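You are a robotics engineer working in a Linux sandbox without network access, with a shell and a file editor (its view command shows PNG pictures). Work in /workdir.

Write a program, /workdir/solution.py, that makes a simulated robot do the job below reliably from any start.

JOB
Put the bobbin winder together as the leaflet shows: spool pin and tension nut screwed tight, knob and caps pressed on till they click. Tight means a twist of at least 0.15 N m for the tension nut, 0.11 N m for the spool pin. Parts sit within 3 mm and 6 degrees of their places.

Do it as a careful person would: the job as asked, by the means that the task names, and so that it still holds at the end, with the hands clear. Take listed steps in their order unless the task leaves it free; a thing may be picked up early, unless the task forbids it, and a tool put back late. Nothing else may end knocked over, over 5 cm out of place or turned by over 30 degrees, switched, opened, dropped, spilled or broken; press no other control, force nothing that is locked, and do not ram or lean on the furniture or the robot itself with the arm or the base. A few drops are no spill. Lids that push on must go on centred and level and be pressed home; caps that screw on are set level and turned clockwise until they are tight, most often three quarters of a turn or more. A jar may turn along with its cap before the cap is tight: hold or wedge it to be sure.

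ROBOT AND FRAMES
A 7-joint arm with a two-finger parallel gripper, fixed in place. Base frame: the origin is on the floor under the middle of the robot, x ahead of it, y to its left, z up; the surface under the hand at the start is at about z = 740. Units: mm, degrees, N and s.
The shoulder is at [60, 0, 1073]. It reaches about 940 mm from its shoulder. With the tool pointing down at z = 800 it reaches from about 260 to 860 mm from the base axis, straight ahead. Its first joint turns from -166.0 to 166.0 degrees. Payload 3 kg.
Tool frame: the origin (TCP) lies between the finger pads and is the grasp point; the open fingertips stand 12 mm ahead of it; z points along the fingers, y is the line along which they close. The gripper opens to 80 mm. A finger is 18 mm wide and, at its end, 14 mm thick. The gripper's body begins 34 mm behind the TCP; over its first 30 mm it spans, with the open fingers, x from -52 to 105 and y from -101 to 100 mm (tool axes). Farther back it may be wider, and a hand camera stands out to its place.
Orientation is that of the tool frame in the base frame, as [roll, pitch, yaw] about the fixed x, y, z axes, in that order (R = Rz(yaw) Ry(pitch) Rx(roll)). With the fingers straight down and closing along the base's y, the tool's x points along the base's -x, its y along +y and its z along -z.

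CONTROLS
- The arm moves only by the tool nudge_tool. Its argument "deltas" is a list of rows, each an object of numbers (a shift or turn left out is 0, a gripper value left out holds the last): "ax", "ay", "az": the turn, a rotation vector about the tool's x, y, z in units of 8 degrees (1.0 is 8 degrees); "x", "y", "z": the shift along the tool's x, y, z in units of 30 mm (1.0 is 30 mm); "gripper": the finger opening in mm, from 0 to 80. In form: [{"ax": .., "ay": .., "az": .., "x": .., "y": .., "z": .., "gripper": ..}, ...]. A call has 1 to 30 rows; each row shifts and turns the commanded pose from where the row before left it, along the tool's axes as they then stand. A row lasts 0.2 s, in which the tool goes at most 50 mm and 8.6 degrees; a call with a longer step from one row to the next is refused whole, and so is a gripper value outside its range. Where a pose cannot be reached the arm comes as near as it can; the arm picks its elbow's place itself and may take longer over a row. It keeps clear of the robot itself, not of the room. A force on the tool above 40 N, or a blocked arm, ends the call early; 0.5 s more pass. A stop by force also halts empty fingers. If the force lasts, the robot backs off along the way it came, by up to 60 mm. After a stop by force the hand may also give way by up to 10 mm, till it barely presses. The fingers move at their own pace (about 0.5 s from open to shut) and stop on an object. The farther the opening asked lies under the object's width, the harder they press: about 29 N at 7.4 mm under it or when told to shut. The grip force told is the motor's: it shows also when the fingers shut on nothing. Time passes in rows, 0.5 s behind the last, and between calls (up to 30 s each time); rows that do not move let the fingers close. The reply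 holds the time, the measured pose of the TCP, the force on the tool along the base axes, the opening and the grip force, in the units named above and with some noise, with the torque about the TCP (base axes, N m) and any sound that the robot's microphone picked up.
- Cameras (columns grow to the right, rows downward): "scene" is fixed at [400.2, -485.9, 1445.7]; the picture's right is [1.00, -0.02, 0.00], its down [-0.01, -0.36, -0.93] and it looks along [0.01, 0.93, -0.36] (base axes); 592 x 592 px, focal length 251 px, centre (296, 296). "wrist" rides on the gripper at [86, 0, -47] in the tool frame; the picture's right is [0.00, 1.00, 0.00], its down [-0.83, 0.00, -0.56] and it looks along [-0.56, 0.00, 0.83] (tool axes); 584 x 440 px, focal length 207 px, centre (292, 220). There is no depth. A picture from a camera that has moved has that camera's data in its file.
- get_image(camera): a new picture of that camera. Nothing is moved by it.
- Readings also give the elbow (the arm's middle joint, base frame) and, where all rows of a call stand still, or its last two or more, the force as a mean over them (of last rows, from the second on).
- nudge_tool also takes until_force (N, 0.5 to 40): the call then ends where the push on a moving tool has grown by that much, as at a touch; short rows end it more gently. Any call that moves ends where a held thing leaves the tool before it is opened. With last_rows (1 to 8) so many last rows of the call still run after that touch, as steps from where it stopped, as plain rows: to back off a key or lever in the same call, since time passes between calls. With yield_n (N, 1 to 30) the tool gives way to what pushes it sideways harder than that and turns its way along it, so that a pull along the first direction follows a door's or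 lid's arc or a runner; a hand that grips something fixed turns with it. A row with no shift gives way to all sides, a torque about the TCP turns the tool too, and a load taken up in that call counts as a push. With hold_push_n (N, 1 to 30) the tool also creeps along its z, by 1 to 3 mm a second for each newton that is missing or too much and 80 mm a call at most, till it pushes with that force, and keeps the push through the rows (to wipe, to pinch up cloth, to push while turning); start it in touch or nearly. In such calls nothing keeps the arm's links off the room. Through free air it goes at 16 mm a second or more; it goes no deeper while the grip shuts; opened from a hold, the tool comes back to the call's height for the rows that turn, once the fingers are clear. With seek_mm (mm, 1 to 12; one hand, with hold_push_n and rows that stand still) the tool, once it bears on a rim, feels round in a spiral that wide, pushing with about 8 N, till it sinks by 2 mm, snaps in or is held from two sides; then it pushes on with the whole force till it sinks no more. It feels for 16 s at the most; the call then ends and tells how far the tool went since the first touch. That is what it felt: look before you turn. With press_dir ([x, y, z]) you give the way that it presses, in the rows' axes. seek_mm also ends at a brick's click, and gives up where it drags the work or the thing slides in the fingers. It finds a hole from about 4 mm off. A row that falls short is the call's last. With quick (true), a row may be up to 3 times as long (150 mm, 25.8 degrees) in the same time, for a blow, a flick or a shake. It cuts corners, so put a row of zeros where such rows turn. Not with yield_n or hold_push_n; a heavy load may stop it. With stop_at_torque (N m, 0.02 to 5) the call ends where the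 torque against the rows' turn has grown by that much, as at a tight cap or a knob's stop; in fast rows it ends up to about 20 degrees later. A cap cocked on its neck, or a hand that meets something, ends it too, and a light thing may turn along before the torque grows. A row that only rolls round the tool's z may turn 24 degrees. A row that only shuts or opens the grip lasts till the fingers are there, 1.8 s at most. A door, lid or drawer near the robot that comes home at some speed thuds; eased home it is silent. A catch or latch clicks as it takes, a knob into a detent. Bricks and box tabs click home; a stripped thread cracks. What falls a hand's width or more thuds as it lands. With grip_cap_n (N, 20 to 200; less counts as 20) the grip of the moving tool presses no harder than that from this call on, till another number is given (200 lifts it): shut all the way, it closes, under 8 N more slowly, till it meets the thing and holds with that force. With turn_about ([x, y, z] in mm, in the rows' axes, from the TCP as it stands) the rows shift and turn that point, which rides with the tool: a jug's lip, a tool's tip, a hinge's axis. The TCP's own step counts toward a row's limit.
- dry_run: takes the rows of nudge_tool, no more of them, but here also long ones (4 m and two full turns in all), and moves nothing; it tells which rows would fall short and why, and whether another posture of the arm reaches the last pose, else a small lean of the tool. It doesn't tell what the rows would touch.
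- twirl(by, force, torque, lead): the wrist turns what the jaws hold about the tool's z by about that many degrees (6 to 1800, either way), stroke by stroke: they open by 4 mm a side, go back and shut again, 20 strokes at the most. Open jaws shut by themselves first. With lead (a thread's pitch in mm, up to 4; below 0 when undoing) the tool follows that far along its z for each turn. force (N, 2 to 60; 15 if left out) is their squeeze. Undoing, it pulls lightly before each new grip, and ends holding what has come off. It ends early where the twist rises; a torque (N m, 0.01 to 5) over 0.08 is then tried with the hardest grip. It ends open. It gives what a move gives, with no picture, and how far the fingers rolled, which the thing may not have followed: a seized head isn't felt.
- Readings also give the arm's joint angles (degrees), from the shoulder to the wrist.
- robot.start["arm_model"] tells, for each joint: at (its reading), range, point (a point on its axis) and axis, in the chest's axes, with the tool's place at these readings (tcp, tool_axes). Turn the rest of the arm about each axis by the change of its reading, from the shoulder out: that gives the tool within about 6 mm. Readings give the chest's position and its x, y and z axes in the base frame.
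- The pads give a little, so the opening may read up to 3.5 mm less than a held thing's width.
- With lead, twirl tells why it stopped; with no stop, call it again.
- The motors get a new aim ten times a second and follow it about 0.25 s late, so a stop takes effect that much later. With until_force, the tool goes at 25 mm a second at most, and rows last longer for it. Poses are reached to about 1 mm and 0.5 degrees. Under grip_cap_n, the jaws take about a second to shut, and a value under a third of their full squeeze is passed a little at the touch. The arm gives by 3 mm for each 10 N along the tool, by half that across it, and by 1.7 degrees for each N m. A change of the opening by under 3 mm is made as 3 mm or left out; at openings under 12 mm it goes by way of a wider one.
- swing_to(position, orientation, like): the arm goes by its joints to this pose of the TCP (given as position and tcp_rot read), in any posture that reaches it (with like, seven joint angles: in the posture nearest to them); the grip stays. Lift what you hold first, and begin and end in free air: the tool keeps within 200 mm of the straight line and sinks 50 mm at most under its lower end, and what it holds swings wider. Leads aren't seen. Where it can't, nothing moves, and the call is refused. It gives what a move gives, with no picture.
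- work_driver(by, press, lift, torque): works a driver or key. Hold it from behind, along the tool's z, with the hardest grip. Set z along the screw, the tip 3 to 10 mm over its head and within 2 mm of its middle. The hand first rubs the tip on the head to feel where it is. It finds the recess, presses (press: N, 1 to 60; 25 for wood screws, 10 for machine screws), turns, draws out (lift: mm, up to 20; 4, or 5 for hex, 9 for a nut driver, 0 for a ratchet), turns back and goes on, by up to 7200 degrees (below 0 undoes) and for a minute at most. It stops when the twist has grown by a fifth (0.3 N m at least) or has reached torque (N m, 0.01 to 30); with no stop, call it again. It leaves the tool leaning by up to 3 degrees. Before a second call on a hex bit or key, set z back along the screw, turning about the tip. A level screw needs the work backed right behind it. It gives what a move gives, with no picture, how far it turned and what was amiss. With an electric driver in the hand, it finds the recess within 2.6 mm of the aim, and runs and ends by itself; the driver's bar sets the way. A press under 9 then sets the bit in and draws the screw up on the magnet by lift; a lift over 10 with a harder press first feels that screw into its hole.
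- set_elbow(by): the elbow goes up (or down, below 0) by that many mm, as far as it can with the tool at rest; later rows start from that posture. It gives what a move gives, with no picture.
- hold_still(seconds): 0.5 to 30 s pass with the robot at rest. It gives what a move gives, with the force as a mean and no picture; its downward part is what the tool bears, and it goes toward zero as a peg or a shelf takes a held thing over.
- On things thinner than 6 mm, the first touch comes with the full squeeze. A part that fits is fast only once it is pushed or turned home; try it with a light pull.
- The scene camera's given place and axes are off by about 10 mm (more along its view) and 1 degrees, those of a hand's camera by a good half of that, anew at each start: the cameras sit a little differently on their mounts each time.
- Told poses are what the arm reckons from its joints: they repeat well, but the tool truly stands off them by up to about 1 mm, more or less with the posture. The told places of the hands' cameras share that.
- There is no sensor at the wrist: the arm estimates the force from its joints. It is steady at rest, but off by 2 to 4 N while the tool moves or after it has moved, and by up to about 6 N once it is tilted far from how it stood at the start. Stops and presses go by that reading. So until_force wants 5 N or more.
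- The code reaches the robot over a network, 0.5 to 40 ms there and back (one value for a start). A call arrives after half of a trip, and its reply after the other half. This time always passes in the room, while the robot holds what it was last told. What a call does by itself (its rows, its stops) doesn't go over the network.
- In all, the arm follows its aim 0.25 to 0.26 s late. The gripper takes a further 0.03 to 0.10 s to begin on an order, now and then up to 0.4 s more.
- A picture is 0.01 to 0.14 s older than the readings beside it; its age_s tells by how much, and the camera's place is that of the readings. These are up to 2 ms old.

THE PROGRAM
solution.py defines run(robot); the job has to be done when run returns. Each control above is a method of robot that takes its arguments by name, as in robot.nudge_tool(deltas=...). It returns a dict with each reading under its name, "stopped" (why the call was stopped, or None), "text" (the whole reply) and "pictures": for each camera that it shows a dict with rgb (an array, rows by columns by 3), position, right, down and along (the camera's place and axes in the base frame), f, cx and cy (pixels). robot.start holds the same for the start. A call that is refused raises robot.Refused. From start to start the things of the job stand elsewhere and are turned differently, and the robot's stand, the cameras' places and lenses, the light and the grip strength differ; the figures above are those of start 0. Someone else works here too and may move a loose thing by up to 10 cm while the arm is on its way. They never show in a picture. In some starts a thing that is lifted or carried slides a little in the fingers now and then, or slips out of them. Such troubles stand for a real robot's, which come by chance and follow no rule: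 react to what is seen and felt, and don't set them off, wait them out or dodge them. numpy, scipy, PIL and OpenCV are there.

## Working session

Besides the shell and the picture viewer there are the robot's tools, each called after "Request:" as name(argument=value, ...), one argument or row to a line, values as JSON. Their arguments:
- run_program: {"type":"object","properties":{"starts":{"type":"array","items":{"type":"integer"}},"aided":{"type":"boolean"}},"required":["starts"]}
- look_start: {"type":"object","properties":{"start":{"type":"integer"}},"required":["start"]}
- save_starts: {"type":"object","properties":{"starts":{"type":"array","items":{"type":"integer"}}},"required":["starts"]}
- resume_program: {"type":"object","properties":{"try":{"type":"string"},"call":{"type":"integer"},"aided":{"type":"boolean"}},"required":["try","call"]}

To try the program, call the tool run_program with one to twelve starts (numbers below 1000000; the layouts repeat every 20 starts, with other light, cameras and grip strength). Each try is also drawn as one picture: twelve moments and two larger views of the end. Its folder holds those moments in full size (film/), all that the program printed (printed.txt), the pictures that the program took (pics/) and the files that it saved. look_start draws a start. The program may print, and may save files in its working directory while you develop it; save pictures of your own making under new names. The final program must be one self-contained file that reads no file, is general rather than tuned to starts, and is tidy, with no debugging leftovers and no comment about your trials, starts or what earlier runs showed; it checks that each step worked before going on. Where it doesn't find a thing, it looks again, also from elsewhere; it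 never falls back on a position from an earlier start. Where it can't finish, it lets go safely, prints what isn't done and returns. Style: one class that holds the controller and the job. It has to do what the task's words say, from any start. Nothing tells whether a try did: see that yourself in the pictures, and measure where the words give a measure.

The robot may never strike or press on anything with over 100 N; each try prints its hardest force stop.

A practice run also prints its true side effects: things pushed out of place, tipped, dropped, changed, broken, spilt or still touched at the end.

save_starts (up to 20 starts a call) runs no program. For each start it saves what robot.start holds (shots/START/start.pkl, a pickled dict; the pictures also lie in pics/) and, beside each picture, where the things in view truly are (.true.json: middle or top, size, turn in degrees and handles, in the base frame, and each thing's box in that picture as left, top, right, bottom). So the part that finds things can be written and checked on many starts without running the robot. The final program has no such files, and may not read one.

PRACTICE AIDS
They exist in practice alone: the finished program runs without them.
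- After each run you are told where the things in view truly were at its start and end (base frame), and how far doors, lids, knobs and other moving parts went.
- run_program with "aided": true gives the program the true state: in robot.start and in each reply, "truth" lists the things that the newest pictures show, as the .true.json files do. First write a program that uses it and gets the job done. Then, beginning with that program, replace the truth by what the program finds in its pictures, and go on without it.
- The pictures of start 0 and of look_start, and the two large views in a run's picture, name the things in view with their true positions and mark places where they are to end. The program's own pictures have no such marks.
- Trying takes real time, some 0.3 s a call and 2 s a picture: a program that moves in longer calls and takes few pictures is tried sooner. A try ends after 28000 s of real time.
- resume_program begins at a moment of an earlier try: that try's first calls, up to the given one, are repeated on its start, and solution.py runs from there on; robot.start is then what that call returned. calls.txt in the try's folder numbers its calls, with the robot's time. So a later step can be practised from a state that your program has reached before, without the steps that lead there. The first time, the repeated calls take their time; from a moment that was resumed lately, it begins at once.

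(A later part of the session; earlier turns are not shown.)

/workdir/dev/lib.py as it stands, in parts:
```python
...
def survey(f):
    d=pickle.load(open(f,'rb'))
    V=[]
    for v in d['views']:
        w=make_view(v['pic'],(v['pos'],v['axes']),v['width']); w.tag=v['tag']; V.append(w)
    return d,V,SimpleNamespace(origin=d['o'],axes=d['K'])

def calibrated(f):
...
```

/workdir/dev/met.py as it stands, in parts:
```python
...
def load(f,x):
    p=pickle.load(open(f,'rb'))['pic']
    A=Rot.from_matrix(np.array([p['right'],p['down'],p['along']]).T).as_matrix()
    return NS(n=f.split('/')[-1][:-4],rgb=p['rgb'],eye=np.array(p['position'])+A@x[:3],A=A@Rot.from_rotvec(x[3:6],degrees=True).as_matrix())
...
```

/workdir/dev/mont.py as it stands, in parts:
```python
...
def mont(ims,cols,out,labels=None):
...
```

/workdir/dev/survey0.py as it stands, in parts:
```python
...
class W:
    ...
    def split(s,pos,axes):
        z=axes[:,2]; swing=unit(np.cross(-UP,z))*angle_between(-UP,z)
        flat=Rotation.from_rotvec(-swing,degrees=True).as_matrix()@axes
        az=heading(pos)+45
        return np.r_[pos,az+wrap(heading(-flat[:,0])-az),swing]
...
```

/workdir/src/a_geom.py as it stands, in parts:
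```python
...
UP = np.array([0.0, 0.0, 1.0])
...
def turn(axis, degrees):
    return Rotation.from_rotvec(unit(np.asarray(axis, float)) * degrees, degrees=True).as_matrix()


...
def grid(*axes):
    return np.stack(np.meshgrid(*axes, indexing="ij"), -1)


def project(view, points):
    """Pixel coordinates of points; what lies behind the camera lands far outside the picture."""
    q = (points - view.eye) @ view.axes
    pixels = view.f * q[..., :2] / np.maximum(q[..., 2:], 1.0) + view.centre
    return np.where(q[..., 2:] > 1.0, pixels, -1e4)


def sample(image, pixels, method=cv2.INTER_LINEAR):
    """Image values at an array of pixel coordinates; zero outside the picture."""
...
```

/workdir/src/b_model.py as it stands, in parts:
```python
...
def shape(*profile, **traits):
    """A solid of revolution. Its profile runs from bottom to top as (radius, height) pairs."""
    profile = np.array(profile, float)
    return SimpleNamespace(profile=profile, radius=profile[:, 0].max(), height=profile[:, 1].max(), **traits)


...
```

```bash
cd /workdir && ls && wc -l src/*.py dev/*.py && cat src/a_geom.py src/b_model.py
```

```text
dev
pics
runs
shots
solution.py
src
start0
tab.py
v
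   66 src/a_geom.py
   53 src/b_model.py
  127 src/c_calib.py
   34 dev/ba0.py
   32 dev/ba1.py
   37 dev/basic.py
   77 dev/cal1.py
   25 dev/chk.py
   19 dev/hand.py
   29 dev/kit0.py
   10 dev/leaf.py
   20 dev/lib.py
   89 dev/met.py
   23 dev/met1.py
   33 dev/met2.py
   10 dev/mont.py
   66 dev/survey0.py
   15 dev/t1.py
  765 total
"""Assembles the bobbin winder in the leaflet's order, guided by the wrist camera and by touch."""
from types import SimpleNamespace

import cv2
import numpy as np
from scipy.optimize import least_squares
from scipy.spatial.transform import Rotation

# ---------------------------------------------------------------------------- geometry

UP = np.array([0.0, 0.0, 1.0])
DOWN = np.diag([-1.0, 1.0, -1.0])


def vec(*values):
    return np.array(values, float)


def unit(v):
    return v / np.maximum(np.linalg.norm(v, axis=-1, keepdims=True), 1e-9)


def turn(axis, degrees):
    return Rotation.from_rotvec(unit(np.asarray(axis, float)) * degrees, degrees=True).as_matrix()


def heading(v):
    return np.degrees(np.arctan2(v[1], v[0]))


def wrap(degrees):
    return (degrees + 180.0) % 360.0 - 180.0


def angle_between(a, b):
    return np.degrees(np.arccos(np.clip(a @ b, -1.0, 1.0)))


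def hand_axes(yaw, lean=0.0):
    """Tool axes with the camera facing along yaw; a positive lean swings the fingertips that way."""
    return turn(UP, yaw) @ turn((0, -1, 0), lean) @ DOWN


def grid(*axes):
    return np.stack(np.meshgrid(*axes, indexing="ij"), -1)


def project(view, points):
    """Pixel coordinates of points; what lies behind the camera lands far outside the picture."""
    q = (points - view.eye) @ view.axes
    pixels = view.f * q[..., :2] / np.maximum(q[..., 2:], 1.0) + view.centre
    return np.where(q[..., 2:] > 1.0, pixels, -1e4)


def sample(image, pixels, method=cv2.INTER_LINEAR):
    """Image values at an array of pixel coordinates; zero outside the picture."""
    flat = pixels.reshape(-1, 2).astype(np.float32)
    count = len(flat)
    padded = np.pad(flat, ((0, 1024 - count % 1024), (0, 0))).reshape(-1, 1024, 2)
    values = cv2.remap(image, padded, None, method)
    return values.reshape(-1, *image.shape[2:])[:count].reshape(*pixels.shape[:-1], *image.shape[2:])


def step(x, low, high):
    """Rises from 0 at low to 1 at high."""
    return np.clip((x - low) / (high - low), 0.0, 1.0)


# ---------------------------------------------------------------------------- the kit
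# Kit frame: origin on the board under the middle of the winder's base plate,
# x along the plate (to the right when facing the leaflet), y toward the leaflet, z up.

BOARD_Z = 748.0
TABLE = -8.0
PLATE = 20.0
PLATE_HALF = vec(110, 55)
PLATE_CORNER = 14.0
PLATE_FILLET = 3.0
BOARD_BOX = (vec(-245, -105, TABLE), vec(245, 355, 0))
PLATE_BOX = (vec(-110, -55, 0), vec(110, 55, PLATE))
RAIL_BOX = (vec(-63, 101, 0), vec(102, 109, 10))
LEAFLET_FOOT = vec(0, 152.5, 4)
LEAFLET_AXES = turn((1, 0, 0), 60)
LEAFLET_SIZE = vec(420, 302)


def shape(*profile, **traits):
    """A solid of revolution. Its profile runs from bottom to top as (radius, height) pairs."""
    profile = np.array(profile, float)
    return SimpleNamespace(profile=profile, radius=profile[:, 0].max(), height=profile[:, 1].max(), **traits)


POSTS = {
    "axle": shape((0, 0), (10.9, 0), (10.9, 3.8), (5, 3.8), (5, 37), (4, 38), (0, 38), at=vec(60, 0, PLATE)),
    "spindle post": shape((0, 0), (6.5, 0), (6.5, 3.8), (3, 3.8), (3, 21), (2, 22), (0, 22), at=vec(2.8, 0, PLATE)),
    "tension post": shape((0, 0), (8, 0), (8, 23.7), (3, 23.7), (3, 61), (2, 62), (0, 62), at=vec(-40, -25, PLATE)),
    "stud": shape((0, 0), (3, 0), (3, 9.8), (2.2, 10.5), (0, 10.5), at=vec(-80, 20, PLATE)),
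}

# ---------------------------------------------------------------------------- the hand

CAMERA = vec(86, 0, -47)
FINGERTIP = 12.0


def hand_boxes(width):
    """The hand as boxes in the tool frame: rows of lowest and highest corners, the fingers first."""
    w = width / 2
    finger = [((-9, w, -6), (9, w + 14.5, FINGERTIP)),
              ((-10, w + 7, -15), (10, w + 21, -6)),
              ((-10.5, w + 11, -34), (10.5, w + 27, -15))]
    other = [((a[0], -b[1], a[2]), (b[0], -a[1], b[2])) for a, b in finger]
    body = [((-19, -101, -45), (19, 101, -34)),
            ((-32, -104, -128), (32, 104, -45)),
            ((-52, -17, -80), (-28, 17, -44)),
            ((70, -18, -82), (105, 18, -45)),
            ((30, -6, -100), (80, 6, -60)),
            ((-55, -55, -290), (55, 55, -128))]
    return np.array(finger + other + body, float)
```

```bash
cd /workdir && cat src/c_calib.py dev/lib.py dev/survey0.py dev/met.py dev/mont.py
```

```text
# ---------------------------------------------------------------------------- cameras


def make_view(picture, tool=None, width=80.0):
    """A picture with its camera. tool is the (position, axes) of the TCP if the camera rides on the hand."""
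    axes = Rotation.from_matrix(np.array([picture[k] for k in ("right", "down", "along")]).T).as_matrix()
    return SimpleNamespace(rgb=np.asarray(picture["rgb"], np.float32), f=picture["f"],
                           centre=vec(picture["cx"], picture["cy"]) - 0.5, tool=tool, width=width,
                           eye=np.array(picture["position"], float), axes=axes, told_axes=axes)


def apply_mount(view, mount):
    """Places a wrist camera by its mount: its offset from the TCP and its turn, both in its told axes."""
    view.eye = view.tool[0] + view.told_axes @ mount[:3]
    view.axes = view.told_axes @ Rotation.from_rotvec(mount[3:], degrees=True).as_matrix()


def box_corners(box):
    return grid(*np.transpose(box)).reshape(-1, 3)


def clear_of_hand(view, margin):
    """Mask of the pixels that the hand does not cover."""
    mask = np.ones(view.rgb.shape[:2], np.uint8)
    position, axes = view.tool
    for box in hand_boxes(view.width)[:7]:
        pixels = project(view, position + box_corners(box) @ axes.T)
        cv2.fillConvexPoly(mask, cv2.convexHull(np.round(pixels).astype(np.int32)), 0)
    return cv2.erode(mask, np.ones((2 * margin + 1,) * 2), borderValue=0)


def match_plate(view, cell=5.0):
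    """The best match of a teal plate on wood: (score from 0 to 1, middle, direction of its length)."""
    ground = grid(np.arange(-400, 950, cell), np.arange(-950, 950, cell), [BOARD_Z + PLATE - 4])[:, :, 0]
    log = np.log(cv2.GaussianBlur(view.rgb, (0, 0), 1) + 8)
    log -= np.median((log - log[..., 1:2]).reshape(-1, 3), 0)
    red, green, blue = np.moveaxis(sample(log, project(view, ground)), -1, 0)
    teal, wood = step(green - red, 0.3, 0.5), step(red - blue, 0.05, 0.2)
    window = grid(*[np.arange(-36, 37) * cell] * 2)
    best = (-1.0, None, None)
    for yaw in np.arange(0, 180, 3.0):
        outside = (abs(window @ turn(UP, yaw)[:2, :2]) - PLATE_HALF).max(-1)
        plate, ring = np.float32(outside < -2), np.float32((outside > 4) & (outside < 32))
        score = cv2.filter2D(teal, -1, plate / plate.sum()) * cv2.filter2D(wood, -1, ring / ring.sum())
        at = np.unravel_index(score.argmax(), score.shape)
        if score[at] > best[0]:
            best = (score[at], ground[at], yaw)
    return best


def peak_offset(before, at, after):
    """Where the parabola through three neighbouring values peaks."""
    return np.clip(0.5 * (before - after) / np.minimum(before - 2 * at + after, -1e-9), -1, 1)


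def track_leaflet(views, origin, axes, reach, half=12):
    """Follows corners of the leaflet's print through the views. Rows: track, view, column, row, weight."""
    sheet = grid(np.arange(LEAFLET_SIZE[1]), np.arange(LEAFLET_SIZE[0]) - LEAFLET_SIZE[0] / 2)

    def on_sheet(along_up):
        return origin + along_up[..., ::-1] @ axes[:, :2].T

    flats, masks, scales = [], [], []
    for view in views:
        pixels = project(view, on_sheet(sheet))
        du, dv = np.gradient(pixels, axis=(0, 1))
        area = abs(du[..., 0] * dv[..., 1] - du[..., 1] * dv[..., 0])
        scale = area / np.sqrt((du ** 2 + dv ** 2).sum(-1) + 1e-9)
        flat = cv2.GaussianBlur(sample(np.log(view.rgb.mean(-1) + 10), pixels, cv2.INTER_CUBIC), (0, 0), 1.2)
        seen = sample(clear_of_hand(view, 4 + reach), pixels, cv2.INTER_NEAREST) & (scale > 0.35)
        flats.append(flat - cv2.GaussianBlur(flat, (0, 0), 5))
        masks.append(cv2.erode(seen, np.ones((2 * half + 1,) * 2), borderValue=0))
        scales.append(np.minimum(scale, 1.0))
    flats = [np.pad(flat, reach) for flat in flats]
    rows, track = [], 0
    sharpest = np.argmax([mask * scale for mask, scale in zip(masks, scales)], 0)
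    for i, (flat, mask) in enumerate(zip(flats, masks)):
        corners = cv2.goodFeaturesToTrack(flat[reach:-reach, reach:-reach], 80, 0.1, 14,
                                          mask=mask & (sharpest == i), blockSize=9)
        for x, y in [] if corners is None else corners[:, 0].astype(int):
            patch = flat[y + reach - half:y + reach + half + 1, x + reach - half:x + reach + half + 1]
            track += 1
            for j in [j for j, other in enumerate(masks) if other[y, x]]:
                window = flats[j][y - half:y + half + 2 * reach + 1, x - half:x + half + 2 * reach + 1]
                match = cv2.matchTemplate(window, patch, cv2.TM_CCOEFF_NORMED)
                r, c = np.unravel_index(match.argmax(), match.shape)
                if match[r, c] > 0.85 and 0 < r < 2 * reach and 0 < c < 2 * reach:
                    shift = vec(r + peak_offset(*match[r - 1:r + 2, c]), c + peak_offset(*match[r, c - 1:c + 2]))
                    pixel = project(views[j], on_sheet(sheet[y, x] + shift - reach))
                    rows.append((track, j, *pixel, scales[j][y, x]))
    return np.array(rows).reshape(-1, 5)


def calibrate_mount(views, kit, mount):
    """The wrist camera's mount that makes all views agree on the leaflet, and how well they then do."""
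    foot, sheet = kit.origin + kit.axes @ LEAFLET_FOOT, kit.axes @ LEAFLET_AXES
    tcps, cameras = np.array([view.tool[0] for view in views]), np.array([view.told_axes for view in views])
    guess = np.r_[mount, 0, 0, 0]

    def plane(x):
        axes = sheet @ Rotation.from_rotvec([x[6], x[7], 0], degrees=True).as_matrix()
        return foot + axes[:, 2] * x[8], axes

    def disagreement(x, rows):
        track, i = rows[:, :2].T.astype(int)
        weight = rows[:, 4]
        origin, axes = plane(x)
        eye = (tcps + cameras @ x[:3])[i]
        rays = np.c_[(rows[:, 2:4] - views[0].centre) / views[0].f, np.ones(len(rows))]
        rays = np.einsum("nij,nj->ni", cameras[i], Rotation.from_rotvec(x[3:6], degrees=True).apply(rays))
        hits = (eye - origin + rays * (((origin - eye) @ axes[:, 2]) / (rays @ axes[:, 2]))[:, None]) @ axes[:, :2]
        means = np.transpose([np.bincount(track, h * weight ** 2) for h in hits.T])[track]
        errors = (hits - means / np.bincount(track, weight ** 2)[track, None]) * weight[:, None]
        return np.r_[errors.ravel(), (x - guess) * 0.02]

    x = guess
    for reach, scale in ((16, 1.0), (5, 0.4), (3, 0.3)):
        rows = track_leaflet(views, *plane(x), reach)
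        if len(rows) < 100:
            return x[:6], np.inf
        fit = least_squares(disagreement, x, loss="cauchy", f_scale=scale, args=(rows,))
        x = fit.x
        for view in views:
            apply_mount(view, x[:6])
    return x[:6], np.median(abs(fit.fun))
import glob,pickle,time,sys,os,json
for f in sorted(glob.glob('/workdir/src/*.py')): exec(open(f).read())
from mont import mont
np.set_printoptions(precision=2,suppress=True,linewidth=200)
def survey(f):
    d=pickle.load(open(f,'rb'))
    V=[]
    for v in d['views']:
        w=make_view(v['pic'],(v['pos'],v['axes']),v['width']); w.tag=v['tag']; V.append(w)
    return d,V,SimpleNamespace(origin=d['o'],axes=d['K'])

def calibrated(f):
    d,V,kit=survey(f)
    m=np.r_[(V[0].eye-V[0].tool[0])@V[0].axes,0,0,0]
    c=f[:-4]+'_mount.npy'
    if os.path.exists(c): m=np.load(c)
    else:
        m,e=calibrate_mount(V,kit,m); np.save(c,m)
    for v in V: apply_mount(v,m)
    return d,V,kit,m
import pickle
def mk(p):
    return SimpleNamespace(eye=np.array(p['position']),axes=np.array([p['right'],p['down'],p['along']]).T,f=p['f'],centre=vec(p['cx'],p['cy'])-.5,rgb=p['rgb'])
def find(view,cell=5.0):
    ground=grid(np.arange(-400,950,cell),np.arange(-950,950,cell),[764.])[:,:,0]
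    px=project(view,ground)
    log=np.log(cv2.GaussianBlur(view.rgb.astype(np.float32),(0,0),1)+8)
    log-=np.median((log-log[...,1:2]).reshape(-1,3),0)
    c=sample(log,px)
    teal=step(c[...,1]-c[...,0],.3,.5).astype(np.float32)
    wood=step(c[...,0]-c[...,2],.05,.2).astype(np.float32)
    best=(0,)
    k=grid(*[np.arange(-36,37)*cell]*2)
    for yaw in range(0,180,5):
        u,v=np.moveaxis(abs(k@turn(UP,yaw)[:2,:2]),-1,0)
        d=np.maximum(u-110,v-55)
        a,b=(d<-2).astype(np.float32),((d>4)&(d<32)).astype(np.float32)
        s=cv2.filter2D(teal,-1,a/a.sum())*cv2.filter2D(wood,-1,b/b.sum())
        i=np.unravel_index(s.argmax(),s.shape)
        if s[i]>best[0]: best=(s[i],ground[i],yaw)
    return best
class W:
    def __init__(s,robot):
        s.robot=robot; s.note(robot.start); s.saved=[]
    def note(s,o):
        s.o=o; s.pos=np.array(o['position'],float); s.axes=Rotation.from_euler('xyz',o['tcp_rot'],degrees=True).as_matrix()
    def split(s,pos,axes):
        z=axes[:,2]; swing=unit(np.cross(-UP,z))*angle_between(-UP,z)
        flat=Rotation.from_rotvec(-swing,degrees=True).as_matrix()@axes
        az=heading(pos)+45
        return np.r_[pos,az+wrap(heading(-flat[:,0])-az),swing]
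    def glide(s,way,speed=45):
        a=s.split(s.pos,s.axes); p0,R0=s.pos,s.axes; rows=[]
        for pos,axes in way:
            b=s.split(pos,axes); d=b-a
            n=int(max(np.linalg.norm(d[:3])/speed,(abs(d[3])+np.linalg.norm(d[4:]))/8))+1
            for t in np.arange(1,n+1)/n:
                c=a+t*d; p=c[:3]; R=Rotation.from_rotvec(c[4:],degrees=True).as_matrix()@hand_axes(c[3])
                rows.append(dict(zip(('x','y','z','ax','ay','az'),map(float,np.r_[(p-p0)@R0/30,Rotation.from_matrix(R0.T@R).as_rotvec(degrees=True)/8]))))
                p0,R0=p,R
            a=b
        rows+=[{'x':0.0}]
        while rows:
            s.note(s.robot.nudge_tool(deltas=rows[:30])); rows=rows[30:]
        if np.linalg.norm(s.pos-pos)>3: print('short',pos,s.pos)
    def snap(s,tag):
        o=s.robot.get_image(camera='wrist'); p=o['pictures']['wrist']
        s.saved.append(dict(tag=tag,pic=p,pos=s.pos,axes=s.axes,width=s.o['width'],q=s.o['joint angles'],truth=o.get('truth')))
        return mk(p)
def run(robot):
    w=W(robot)
    b=max([find(mk(robot.start['pictures'][c])) for c in('scene','wrist')],key=lambda b:b[0])
    def frame(b):
        K=turn(UP,b[2])
        if K[:,1]@b[1]<0: K=turn(UP,b[2]+180)
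        return np.r_[b[1][:2],748],K
    o,K=frame(b); y0=heading(K[:,1])
    top=o+K@vec(0,0,350)
    w.glide([(np.r_[w.pos[:2],1100],w.axes),(top,hand_axes(y0)),(o+K@vec(0,0,230),hand_axes(y0))])
    b=find(w.snap('over'))
    o,K=frame(b); y0=heading(K[:,1])
    for at,yaw,lean,roll in[((0,110,200),0,22,0),((-90,110,185),-50,10,0),((-50,125,215),-90,0,0),((0,100,235),0,-20,0),((50,125,215),90,0,0),((90,110,185),50,10,0),((0,110,160),0,0,0)]:
        w.glide([(o+K@vec(*at),hand_axes(y0+yaw,lean))]); w.snap('cal')
    for at in[(120,45),(240,45),(240,-85),(120,-85),(0,-85),(-120,-85),(-240,-85),(-240,45),(-120,45),(0,45)]:
        w.glide([(o+K@vec(*at,150),hand_axes(y0))]); w.snap('survey')
    pickle.dump(dict(o=o,K=K,views=w.saved,start={k:v for k,v in robot.start.items() if k!='pictures'}),open('survey.pkl','wb'))
import pickle,glob,numpy as np,cv2,sys
from types import SimpleNamespace as NS
from scipy.spatial.transform import Rotation as Rot
from scipy.optimize import least_squares
from scipy.ndimage import map_coordinates
from mont import mont
np.set_printoptions(precision=2,suppress=True,linewidth=200)
def unit(v): return v/np.linalg.norm(v,axis=-1,keepdims=True)
def load(f,x):
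    p=pickle.load(open(f,'rb'))['pic']
    A=Rot.from_matrix(np.array([p['right'],p['down'],p['along']]).T).as_matrix()
    return NS(n=f.split('/')[-1][:-4],rgb=p['rgb'],eye=np.array(p['position'])+A@x[:3],A=A@Rot.from_rotvec(x[3:6],degrees=True).as_matrix())
def proj(v,P):
    q=(P-v.eye)@v.A
    return 206.9*q[...,:2]/q[...,2:]+[291.5,219.5]
def tele(v,t,half,n=400,up=np.array([0,0,1.])):
    "virtual tele view at t; returns image and projector"
    z=unit(t-v.eye); x=unit(np.cross(z,up)); y=np.cross(z,x); d=np.linalg.norm(t-v.eye)
    g=(np.arange(n)-(n-1)/2)*2*half/n
    P=t+g[None,:,None]*x+g[:,None,None]*y
    uv=proj(v,P).astype(np.float32)
    im=cv2.remap(v.rgb[...,::-1],uv[...,0],uv[...,1],cv2.INTER_CUBIC)
    def pr(Q):
        q=(Q-v.eye)@np.array([x,y,z]).T
        return q[...,:2]/q[...,2:]*d*n/2/half+(n-1)/2
    return im,pr
def samples(prof,pos,ax,eye,step=1.0):
    "prof rows (r,h); returns index i, fraction t, direction u (3), kind"
    c=eye-pos;H=c@ax;e1=c-H*ax;D=np.linalg.norm(e1);e1/=D;e2=np.cross(ax,e1)
    d=np.diff(prof,axis=0);L=np.hypot(*d.T);n=np.c_[d[:,1],-d[:,0]]/L[:,None]
    out=[]
    for i in range(1,len(prof)-1):
        r,h=prof[i]; ph=np.linspace(-np.pi,np.pi,max(int(2*np.pi*r/step),8),endpoint=False)
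        fa,fb=[m[0]*(D*np.cos(ph)-r)+m[1]*(H-h)>0 for m in n[i-1:i+1]]
        convex=d[i-1,0]*d[i,1]-d[i-1,1]*d[i,0]>0
        sil=(fa!=fb)&convex; cr=fa&fb&(n[i-1]@n[i]<0.6)
        out+=[(i,0,p,0) for p in ph[sil]]+[(i,0,p,1) for p in ph[cr]]
    for i in range(len(d)):
        if n[i,0]<1e-3: continue
        co=(prof[i,0]-n[i,1]*(H-prof[i,1])/n[i,0])/D
        if abs(co)<1:
            k=max(int(L[i]/step),1)
            out+=[(i,(j+.5)/k,s*np.arccos(co),2) for j in range(k) for s in(-1,1)]
    out=np.array(out);I=out[:,0].astype(int);t=out[:,1];ph=out[:,2];kind=out[:,3]
    rh=prof[I]+t[:,None]*d[I]
    Q=np.c_[rh[:,0]*np.cos(ph),rh[:,0]*np.sin(ph),rh[:,1]]
    ray=unit(np.array([D,0,H])-Q); S=Q[:,None]+ray[:,None]*np.arange(0.5,60,0.5)[:,None]
    up=d[:,1]>0
    hh=np.c_[prof[:-1,1][up],prof[1:,1][up]-1e-6].ravel();rr=np.c_[prof[:-1,0][up],prof[1:,0][up]].ravel()
    ok=~(np.hypot(S[...,0],S[...,1])<np.interp(S[...,2],hh,rr,left=0,right=0)-0.15).any(1)
    U=np.cos(ph)[:,None]*e1+np.sin(ph)[:,None]*e2
    T=np.where((kind==2)[:,None],U*d[I,:1]+ax*d[I,1:],np.cross(ax,U))
    return I[ok],t[ok],U[ok],unit(T[ok]),kind[ok]
def pts(prof,pos,ax,I,t,U):
    rh=prof[I]+t[:,None]*(prof[I+1]-prof[I])
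    U=unit(U-(U@ax)[:,None]*ax)
    return pos+rh[:,:1]*U+rh[:,1:]*ax
def edges(v,P,T,W):
    uv=proj(v,P);t=unit(proj(v,P+0.01*T)-uv);nn=np.c_[t[:,1],-t[:,0]]
    s=np.arange(-W,W+.01,0.25)
    g=(uv[:,None]+nn[:,None]*s[:,None]).astype(np.float32)
    im=v.rgb.astype(np.float32)
    def at(o): return sum(cv2.remap(im,(g[...,0]+o*nn[:,:1]+k*t[:,:1]).astype(np.float32),(g[...,1]+o*nn[:,1:]+k*t[:,1:]).astype(np.float32),cv2.INTER_CUBIC) for k in(-1,0,1))/3
    e=np.linalg.norm(at(.6)-at(-.6),axis=-1)
    ew=e*np.exp(-s**2/(2*(W*.8)**2))
    pk=np.zeros_like(e,bool);pk[:,1:-1]=(e[:,1:-1]>=e[:,:-2])&(e[:,1:-1]>e[:,2:])
    k=np.clip((ew*pk).argmax(1),1,len(s)-2);a=np.arange(len(k))
    l,m,r=e[a,k-1],e[a,k],e[a,k+1]
    off=s[k]+0.25*np.clip(0.5*(l-r)/np.minimum(l-2*m+r,-1e-6),-1,1)
    return uv+nn*off[:,None],nn,np.clip((m-6)/20,0,1)*pk[a,k]
def fit(views,fprof,q0,pos,ax=(0,0,1),freez=False,freeax=False,Ws=(4,3,2,2,1.5,1.5),prior=0.5):
    pos=np.array(pos,float);ax=unit(np.array(ax,float));q0=np.array(q0,float);q=q0.copy()
    for it,W in enumerate(Ws):
        D=[]
        for v in views:
            I,t,U,T,kind=samples(fprof(*q),pos,ax,v.eye,0.7)
            D.append((v,I,t,U,*edges(v,pts(fprof(*q),pos,ax,I,t,U),T,W)))
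        def un(x): return pos+x[:3]*[1,1,freez],unit(ax+x[3:6]*0.05*freeax),q+x[6:]
        def res(x):
            p,a,qq=un(x)
            return np.concatenate([((proj(v,pts(fprof(*qq),p,a,I,t,U))-uv)*nn).sum(1)*w for v,I,t,U,uv,nn,w in D]+[(qq-q0)*(prior if it>1 else 20),x[:6]*.01])
        s=least_squares(res,np.zeros(6+len(q)),loss='cauchy',f_scale=W/4)
        pos,ax,q=un(s.x)
    return pos,ax,q
def overlay(v,prof,pos,ax,half,n=360):
    im,pr=tele(v,pos+ax*prof[:,1].max()/2,half,n)
    I,t,U,T,kind=samples(prof,pos,ax,v.eye,half/16)
    for p,k in zip(pr(pts(prof,pos,ax,I,t,U)),kind): cv2.circle(im,(int(p[0]*16),int(p[1]*16)),10,(0,255,0) if k!=1 else (255,255,0),-1,cv2.LINE_AA,4)
    return im
import sys,cv2,numpy as np,glob
def mont(ims,cols,out,labels=None):
    h=max(i.shape[0] for i in ims);w=max(i.shape[1] for i in ims)
    rows=-(-len(ims)//cols)
    M=np.zeros((rows*h,cols*w,3),np.uint8)
    for k,i in enumerate(ims):
        y,x=(k//cols)*h,(k%cols)*w
        M[y:y+i.shape[0],x:x+i.shape[1]]=i
        if labels: cv2.putText(M,str(labels[k]),(x+3,y+14),0,0.45,(0,255,255),1,cv2.LINE_AA)
    cv2.imwrite(out,M)
```

View /workdir/start0/pics/000_scene.png

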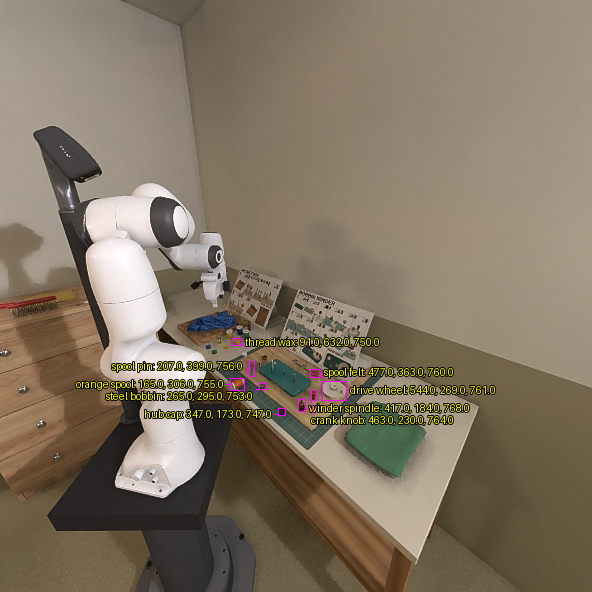

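```bash
cd /workdir && cat > dev/t2.py <<'EOF'
from lib import *
d,V,kit,m=calibrated('runs/007_start41/survey.pkl')
ims=[v.rgb[...,::-1].astype(np.uint8) for v in V]
mont([ims[i] for i in (0,1,8,10,12,13,14,16,17)],3,'v/a.png',[0,1,8,10,12,13,14,16,17])
T={}
for v in d['views']:
    for t in v['truth']: T[t['name']]=t
for n,t in T.items(): print(n,(np.array(t['centre'])-kit.origin)@kit.axes,t['size'],t['yaw'],t['tilt'],t.get('foot_top_z'))
print(d['views'][0]['truth'][0])
EOF
python3 dev/t2.py; ls runs runs/008_start51 | head -60; ls v
```

```text
drive wheel [190.92  83.44  13.  ] [90.0, 90.0, 26.0] -45.0 0 [748.0, 774.0]
winder spindle [159.81 -66.47  20.  ] [24.0, 24.0, 40.0] -45.0 0 [748.0, 788.0]
steel bobbin [ 181.73 -111.02    4.  ] [25.0, 25.0, 11.0] -54.0 34 [739.0, 765.0]
tension disc [ 15.56 103.24  12.  ] [26.0, 26.0, 4.0] -45.0 0 [758.0, 761.0]
tension spring [-157.68   62.93    7.  ] [13.0, 13.0, 15.0] 112.0 0 [748.0, 763.0]
spool felt [ 76.37 103.24  12.  ] [40.0, 40.0, 5.0] -45.0 0 [758.0, 763.0]
orange spool [-292.74  137.18    7.  ] [32.0, 32.0, 45.0] 26.0 90 [734.0, 776.0]
hub cap [ 252.44 -126.57   -1.  ] [22.0, 22.0, 14.0] 75.0 0 [740.0, 754.0]
crank knob [113.84 -85.56   9.  ] [19.0, 19.0, 33.0] 14.0 83 [746.0, 768.0]
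tension nut [-156.98  -79.2     7.  ] [26.0, 26.0, 14.0] 180.0 0 [748.0, 762.0]
spool pin [-142.84  103.24    8.  ] [22.0, 22.0, 76.0] -102.0 98 [740.0, 772.0]
spool cap [  -1.41 -123.04   -1.  ] [24.0, 24.0, 14.0] 164.0 0 [740.0, 754.0]
winder base [ 0.   -1.41 41.  ] [220.0, 110.0, 82.0] -45.0 0 [748.0, 830.0]
work board [  0.71 123.74   1.  ] [490.0, 460.0, 18.0] -45.0 0 [740.0, 758.0]
winder leaflet [ -0.   247.49 133.  ] [420.0, 193.0, 265.0] -45.0 0 [748.0, 1013.0]
folded green t-shirt [424.97  33.23  23.  ] [189.0, 229.0, 21.0] -44.0 0 [761.0, 782.0]
folded grey t-shirt [421.44  43.84   2.  ] [189.0, 229.0, 21.0] -46.0 0 [738.0, 762.0]
green bobbin [-387.49 -106.07   -3.  ] [25.0, 25.0, 11.0] 135.0 0 [740.0, 751.0]
yellow bobbin [-387.49  -43.84   -3.  ] [25.0, 25.0, 11.0] 135.0 0 [740.0, 751.0]
thread wax [-387.49   19.8     2.  ] [40.0, 40.0, 20.0] 135.0 0 [740.0, 760.0]
green spool [-387.49   82.02   14.  ] [32.0, 32.0, 45.0] 135.0 0 [740.0, 785.0]
{'name': 'drive wheel', 'centre': [474.0, 339.0, 761.0], 'size': [90.0, 90.0, 26.0], 'yaw': -45.0, 'tilt': 0, 'foot_top_z': [748.0, 774.0]}
runs:
002_start16
003_start16
004_start16
005_start16
006_start20
006_start22
006_start39
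007_start41
007_start43
007_start44
007_start45
007_start46
007_start47
007_start48
007_start49
007_start50
008_start51
008_start52
008_start53
008_start54
008_start55
008_start56
008_start57
008_start58
008_start60

runs/008_start51:
calls.txt
film
film.png
pics
printed.txt
solution.py
survey.pkl
a.png
b.png
leaf_0_-95.png
leaf_0_185.png
leaf_0_45.png
leaf_1_-95.png
leaf_1_185.png
leaf_1_45.png
leaf_2_-95.png
leaf_2_185.png
leaf_2_45.png
m1.png
m2.png
matches.pkl
mount16.npy
s0.png
s12.png
s18.png
s6.png
w0.png
w12.png
w18.png
w6.png
```

View /workdir/v/a.png

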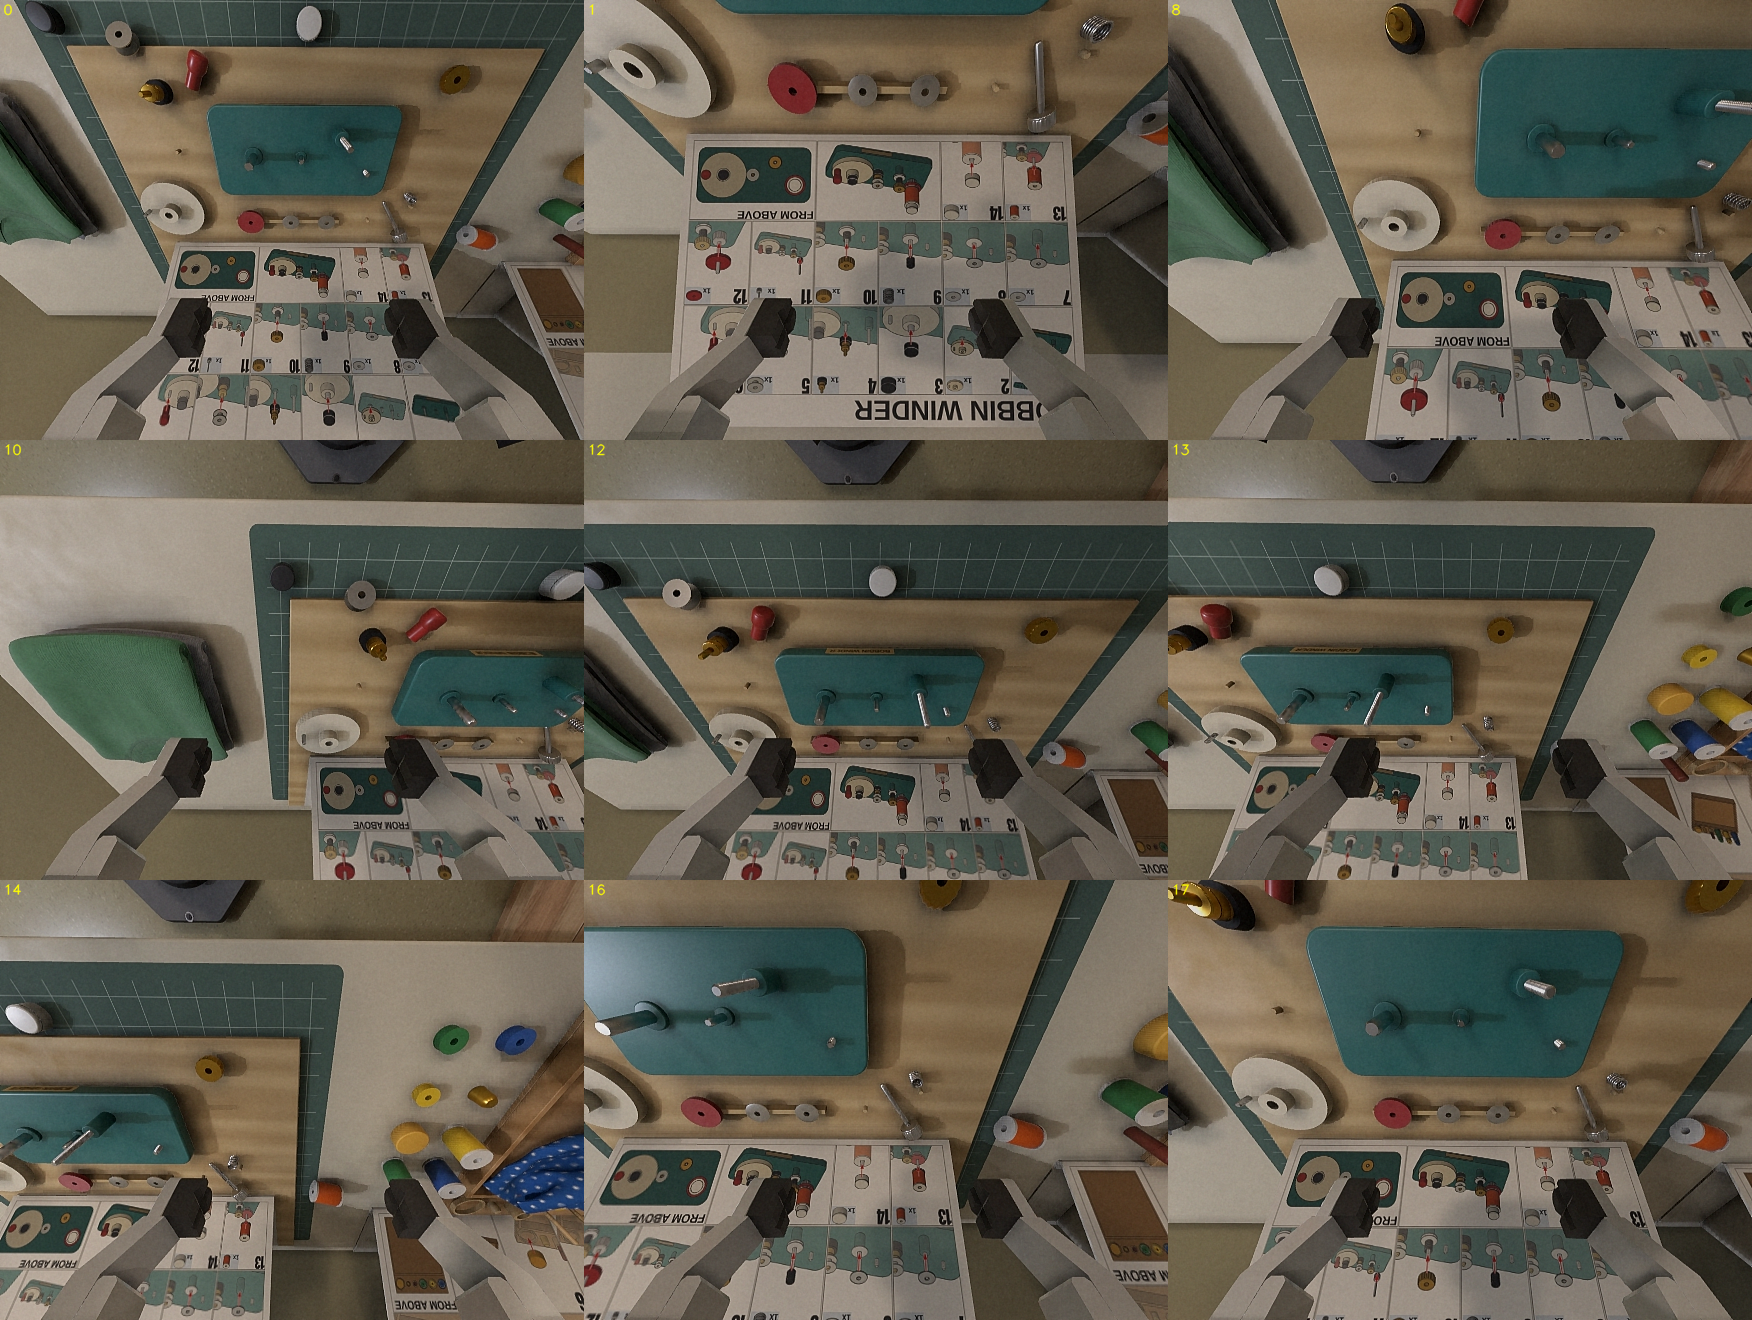

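```bash
cd /workdir && cat > dev/t2.py <<'EOF'
from lib import *
# other furniture in the kit frame
for f in sorted(glob.glob('runs/00[678]*/survey.pkl'),key=lambda f:int(f.split('start')[1].split('/')[0])%20):
    d=pickle.load(open(f,'rb'))
    T={}
    for v in d['views']:
        for t in v['truth']: T[t['name']]=t
    b=T['winder base']; K=turn(UP,b['yaw']); o=np.r_[b['centre'][:2],748]
    s=''
    for n,t in T.items():
        c=(np.array(t['centre'])-o)@K
        if n in('drive wheel','winder spindle','steel bobbin','tension disc','tension spring','spool felt','orange spool','hub cap','crank knob','tension nut','spool pin','spool cap','winder base','work board','winder leaflet'): continue
        if abs(c[0])<420 or 'leaflet' in n: s+=f" {n.split()[-1]}{np.round(c).astype(int).tolist()}"+(f"{t['size']}y{t['yaw']-b['yaw']:.0f}" if 'leaflet' in n else '')
    print(int(f.split('start')[1].split('/')[0])%20,o[:2],s)
EOF
python3 dev/t2.py
```

```text
0 [350. 343.]  bobbin[-388, -42, -3] bobbin[-388, -105, -3] wax[-387, 21, 2] spool[-388, 84, 14]
0 [350. 343.]  spool[-388, 84, 14] wax[-387, 21, 2] bobbin[-388, -105, -3] bobbin[-388, -42, -3]
1 [279. 414.]  bobbin[-387, -105, -3] bobbin[-387, -42, -3] wax[-387, 21, 2] spool[-387, 83, 14]
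2 [315. 520.]  bobbin[-387, -42, -3] wax[-388, 21, 2] bobbin[-388, -105, -3] spool[-387, 83, 14]
3 [315. 449.]  spool[-388, 84, 14] wax[-388, 21, 2] bobbin[-388, -105, -3] bobbin[-388, -42, -3]
4 [315. 378.]  bobbin[-388, -105, -3] bobbin[-388, -42, -3] wax[-389, 21, 2] spool[-388, 84, 14]
5 [421. 484.]  bobbin[-388, -105, -3] bobbin[-388, -42, -3] wax[-389, 21, 2] spool[-388, 84, 14]
6 [244. 449.]  spool[-388, 84, 14] wax[-388, 21, 2] bobbin[-388, -105, -3] bobbin[-388, -42, -3]
7 [279. 484.]  bobbin[-387, -105, -3] bobbin[-388, -42, -3] wax[-388, 22, 2] spool[-388, 84, 14]
8 [315. 520.]  spool[-387, 83, 14] wax[-388, 21, 2] bobbin[-388, -105, -3] bobbin[-387, -42, -3]
9 [456. 378.]  bobbin[-388, -105, -3] bobbin[-388, -42, -3] wax[-388, 22, 2] spool[-388, 84, 14]
10 [350. 414.]  bobbin[-388, -105, -3] bobbin[-387, -42, -3] wax[-387, 21, 2] spool[-387, 83, 14]
11 [350. 484.]  bobbin[-388, -105, -3] bobbin[-388, -42, -3] wax[-388, 22, 2] spool[-388, 84, 14]
12 [315. 378.]  bobbin[-388, -105, -3] bobbin[-388, -42, -3] wax[-389, 21, 2] spool[-388, 84, 14]
13 [315. 378.]  spool[-388, 84, 14] wax[-389, 21, 2] bobbin[-388, -105, -3] bobbin[-388, -42, -3]
14 [315. 378.]  spool[-388, 84, 14] bobbin[-388, -105, -3] bobbin[-388, -42, -3] wax[-389, 21, 2]
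15 [421. 414.]  spool[-387, 83, 14] wax[-388, 21, 2] bobbin[-388, -105, -3] bobbin[-387, -42, -3]
16 [440.  45.]  bobbin[-388, -105, -3] bobbin[-388, -42, -3] wax[-388, 21, 2] spool[-388, 84, 14]
17 [421. 343.]  bobbin[-388, -105, -3] bobbin[-388, -42, -3] wax[-388, 21, 2] spool[-388, 84, 14]
18 [385. 449.]  spool[-388, 84, 14] wax[-387, 21, 2] bobbin[-387, -105, -3] bobbin[-388, -42, -3]
19 [491. 414.]  spool[-387, 83, 14] bobbin[-387, -42, -3] bobbin[-387, -105, -3] wax[-387, 21, 2]
```

```bash
cd /workdir && cat > dev/t2.py <<'EOF'
from lib import *
d,V,kit,m=calibrated('runs/007_start41/survey.pkl')
# plan view at table height of the left side
ims=[]
for i,z in((14,-8),(15,-8),(16,-8)):
    g=grid(np.arange(260,-200,-1.),np.arange(-560,-100,1.))[...,::-1]
    P=kit.origin+np.concatenate([g,np.full(g.shape[:2]+(1,),z)],-1)@kit.axes.T
    im=sample(V[i].rgb,project(V[i],P))[...,::-1].astype(np.uint8).copy()
    for u in range(-550,-100,50): cv2.line(im,(u+560,0),(u+560,8),(0,255,255)); cv2.putText(im,str(u),(u+545,22),0,.35,(0,255,255))
    for v in range(-150,260,50): cv2.line(im,(0,260-v),(8,260-v),(0,255,255)); cv2.putText(im,str(v),(10,264-v),0,.35,(0,255,255))
    ims.append(im)
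mont(ims+[V[15].rgb[...,::-1].astype(np.uint8)],2,'v/a.png')
names=set()
for f in glob.glob('shots/*/pics/*.true.json'):
    j=json.load(open(f)); 
    for t in (j if isinstance(j,list) else j.get('things',[])): names.add(t['name'])
print(names)
EOF
python3 dev/t2.py
```

```text
{'folded green t-shirt', 'tension spring', 'spool felt', 'tension disc', 'spool pin', 'orange spool', 'spool cap', 'tension nut', 'work board', 'crank knob', 'steel bobbin', 'folded grey t-shirt', 'green bobbin', 'drive wheel', 'thread wax', 'winder leaflet', 'hub cap', 'winder base', 'winder spindle', 'yellow bobbin'}
```

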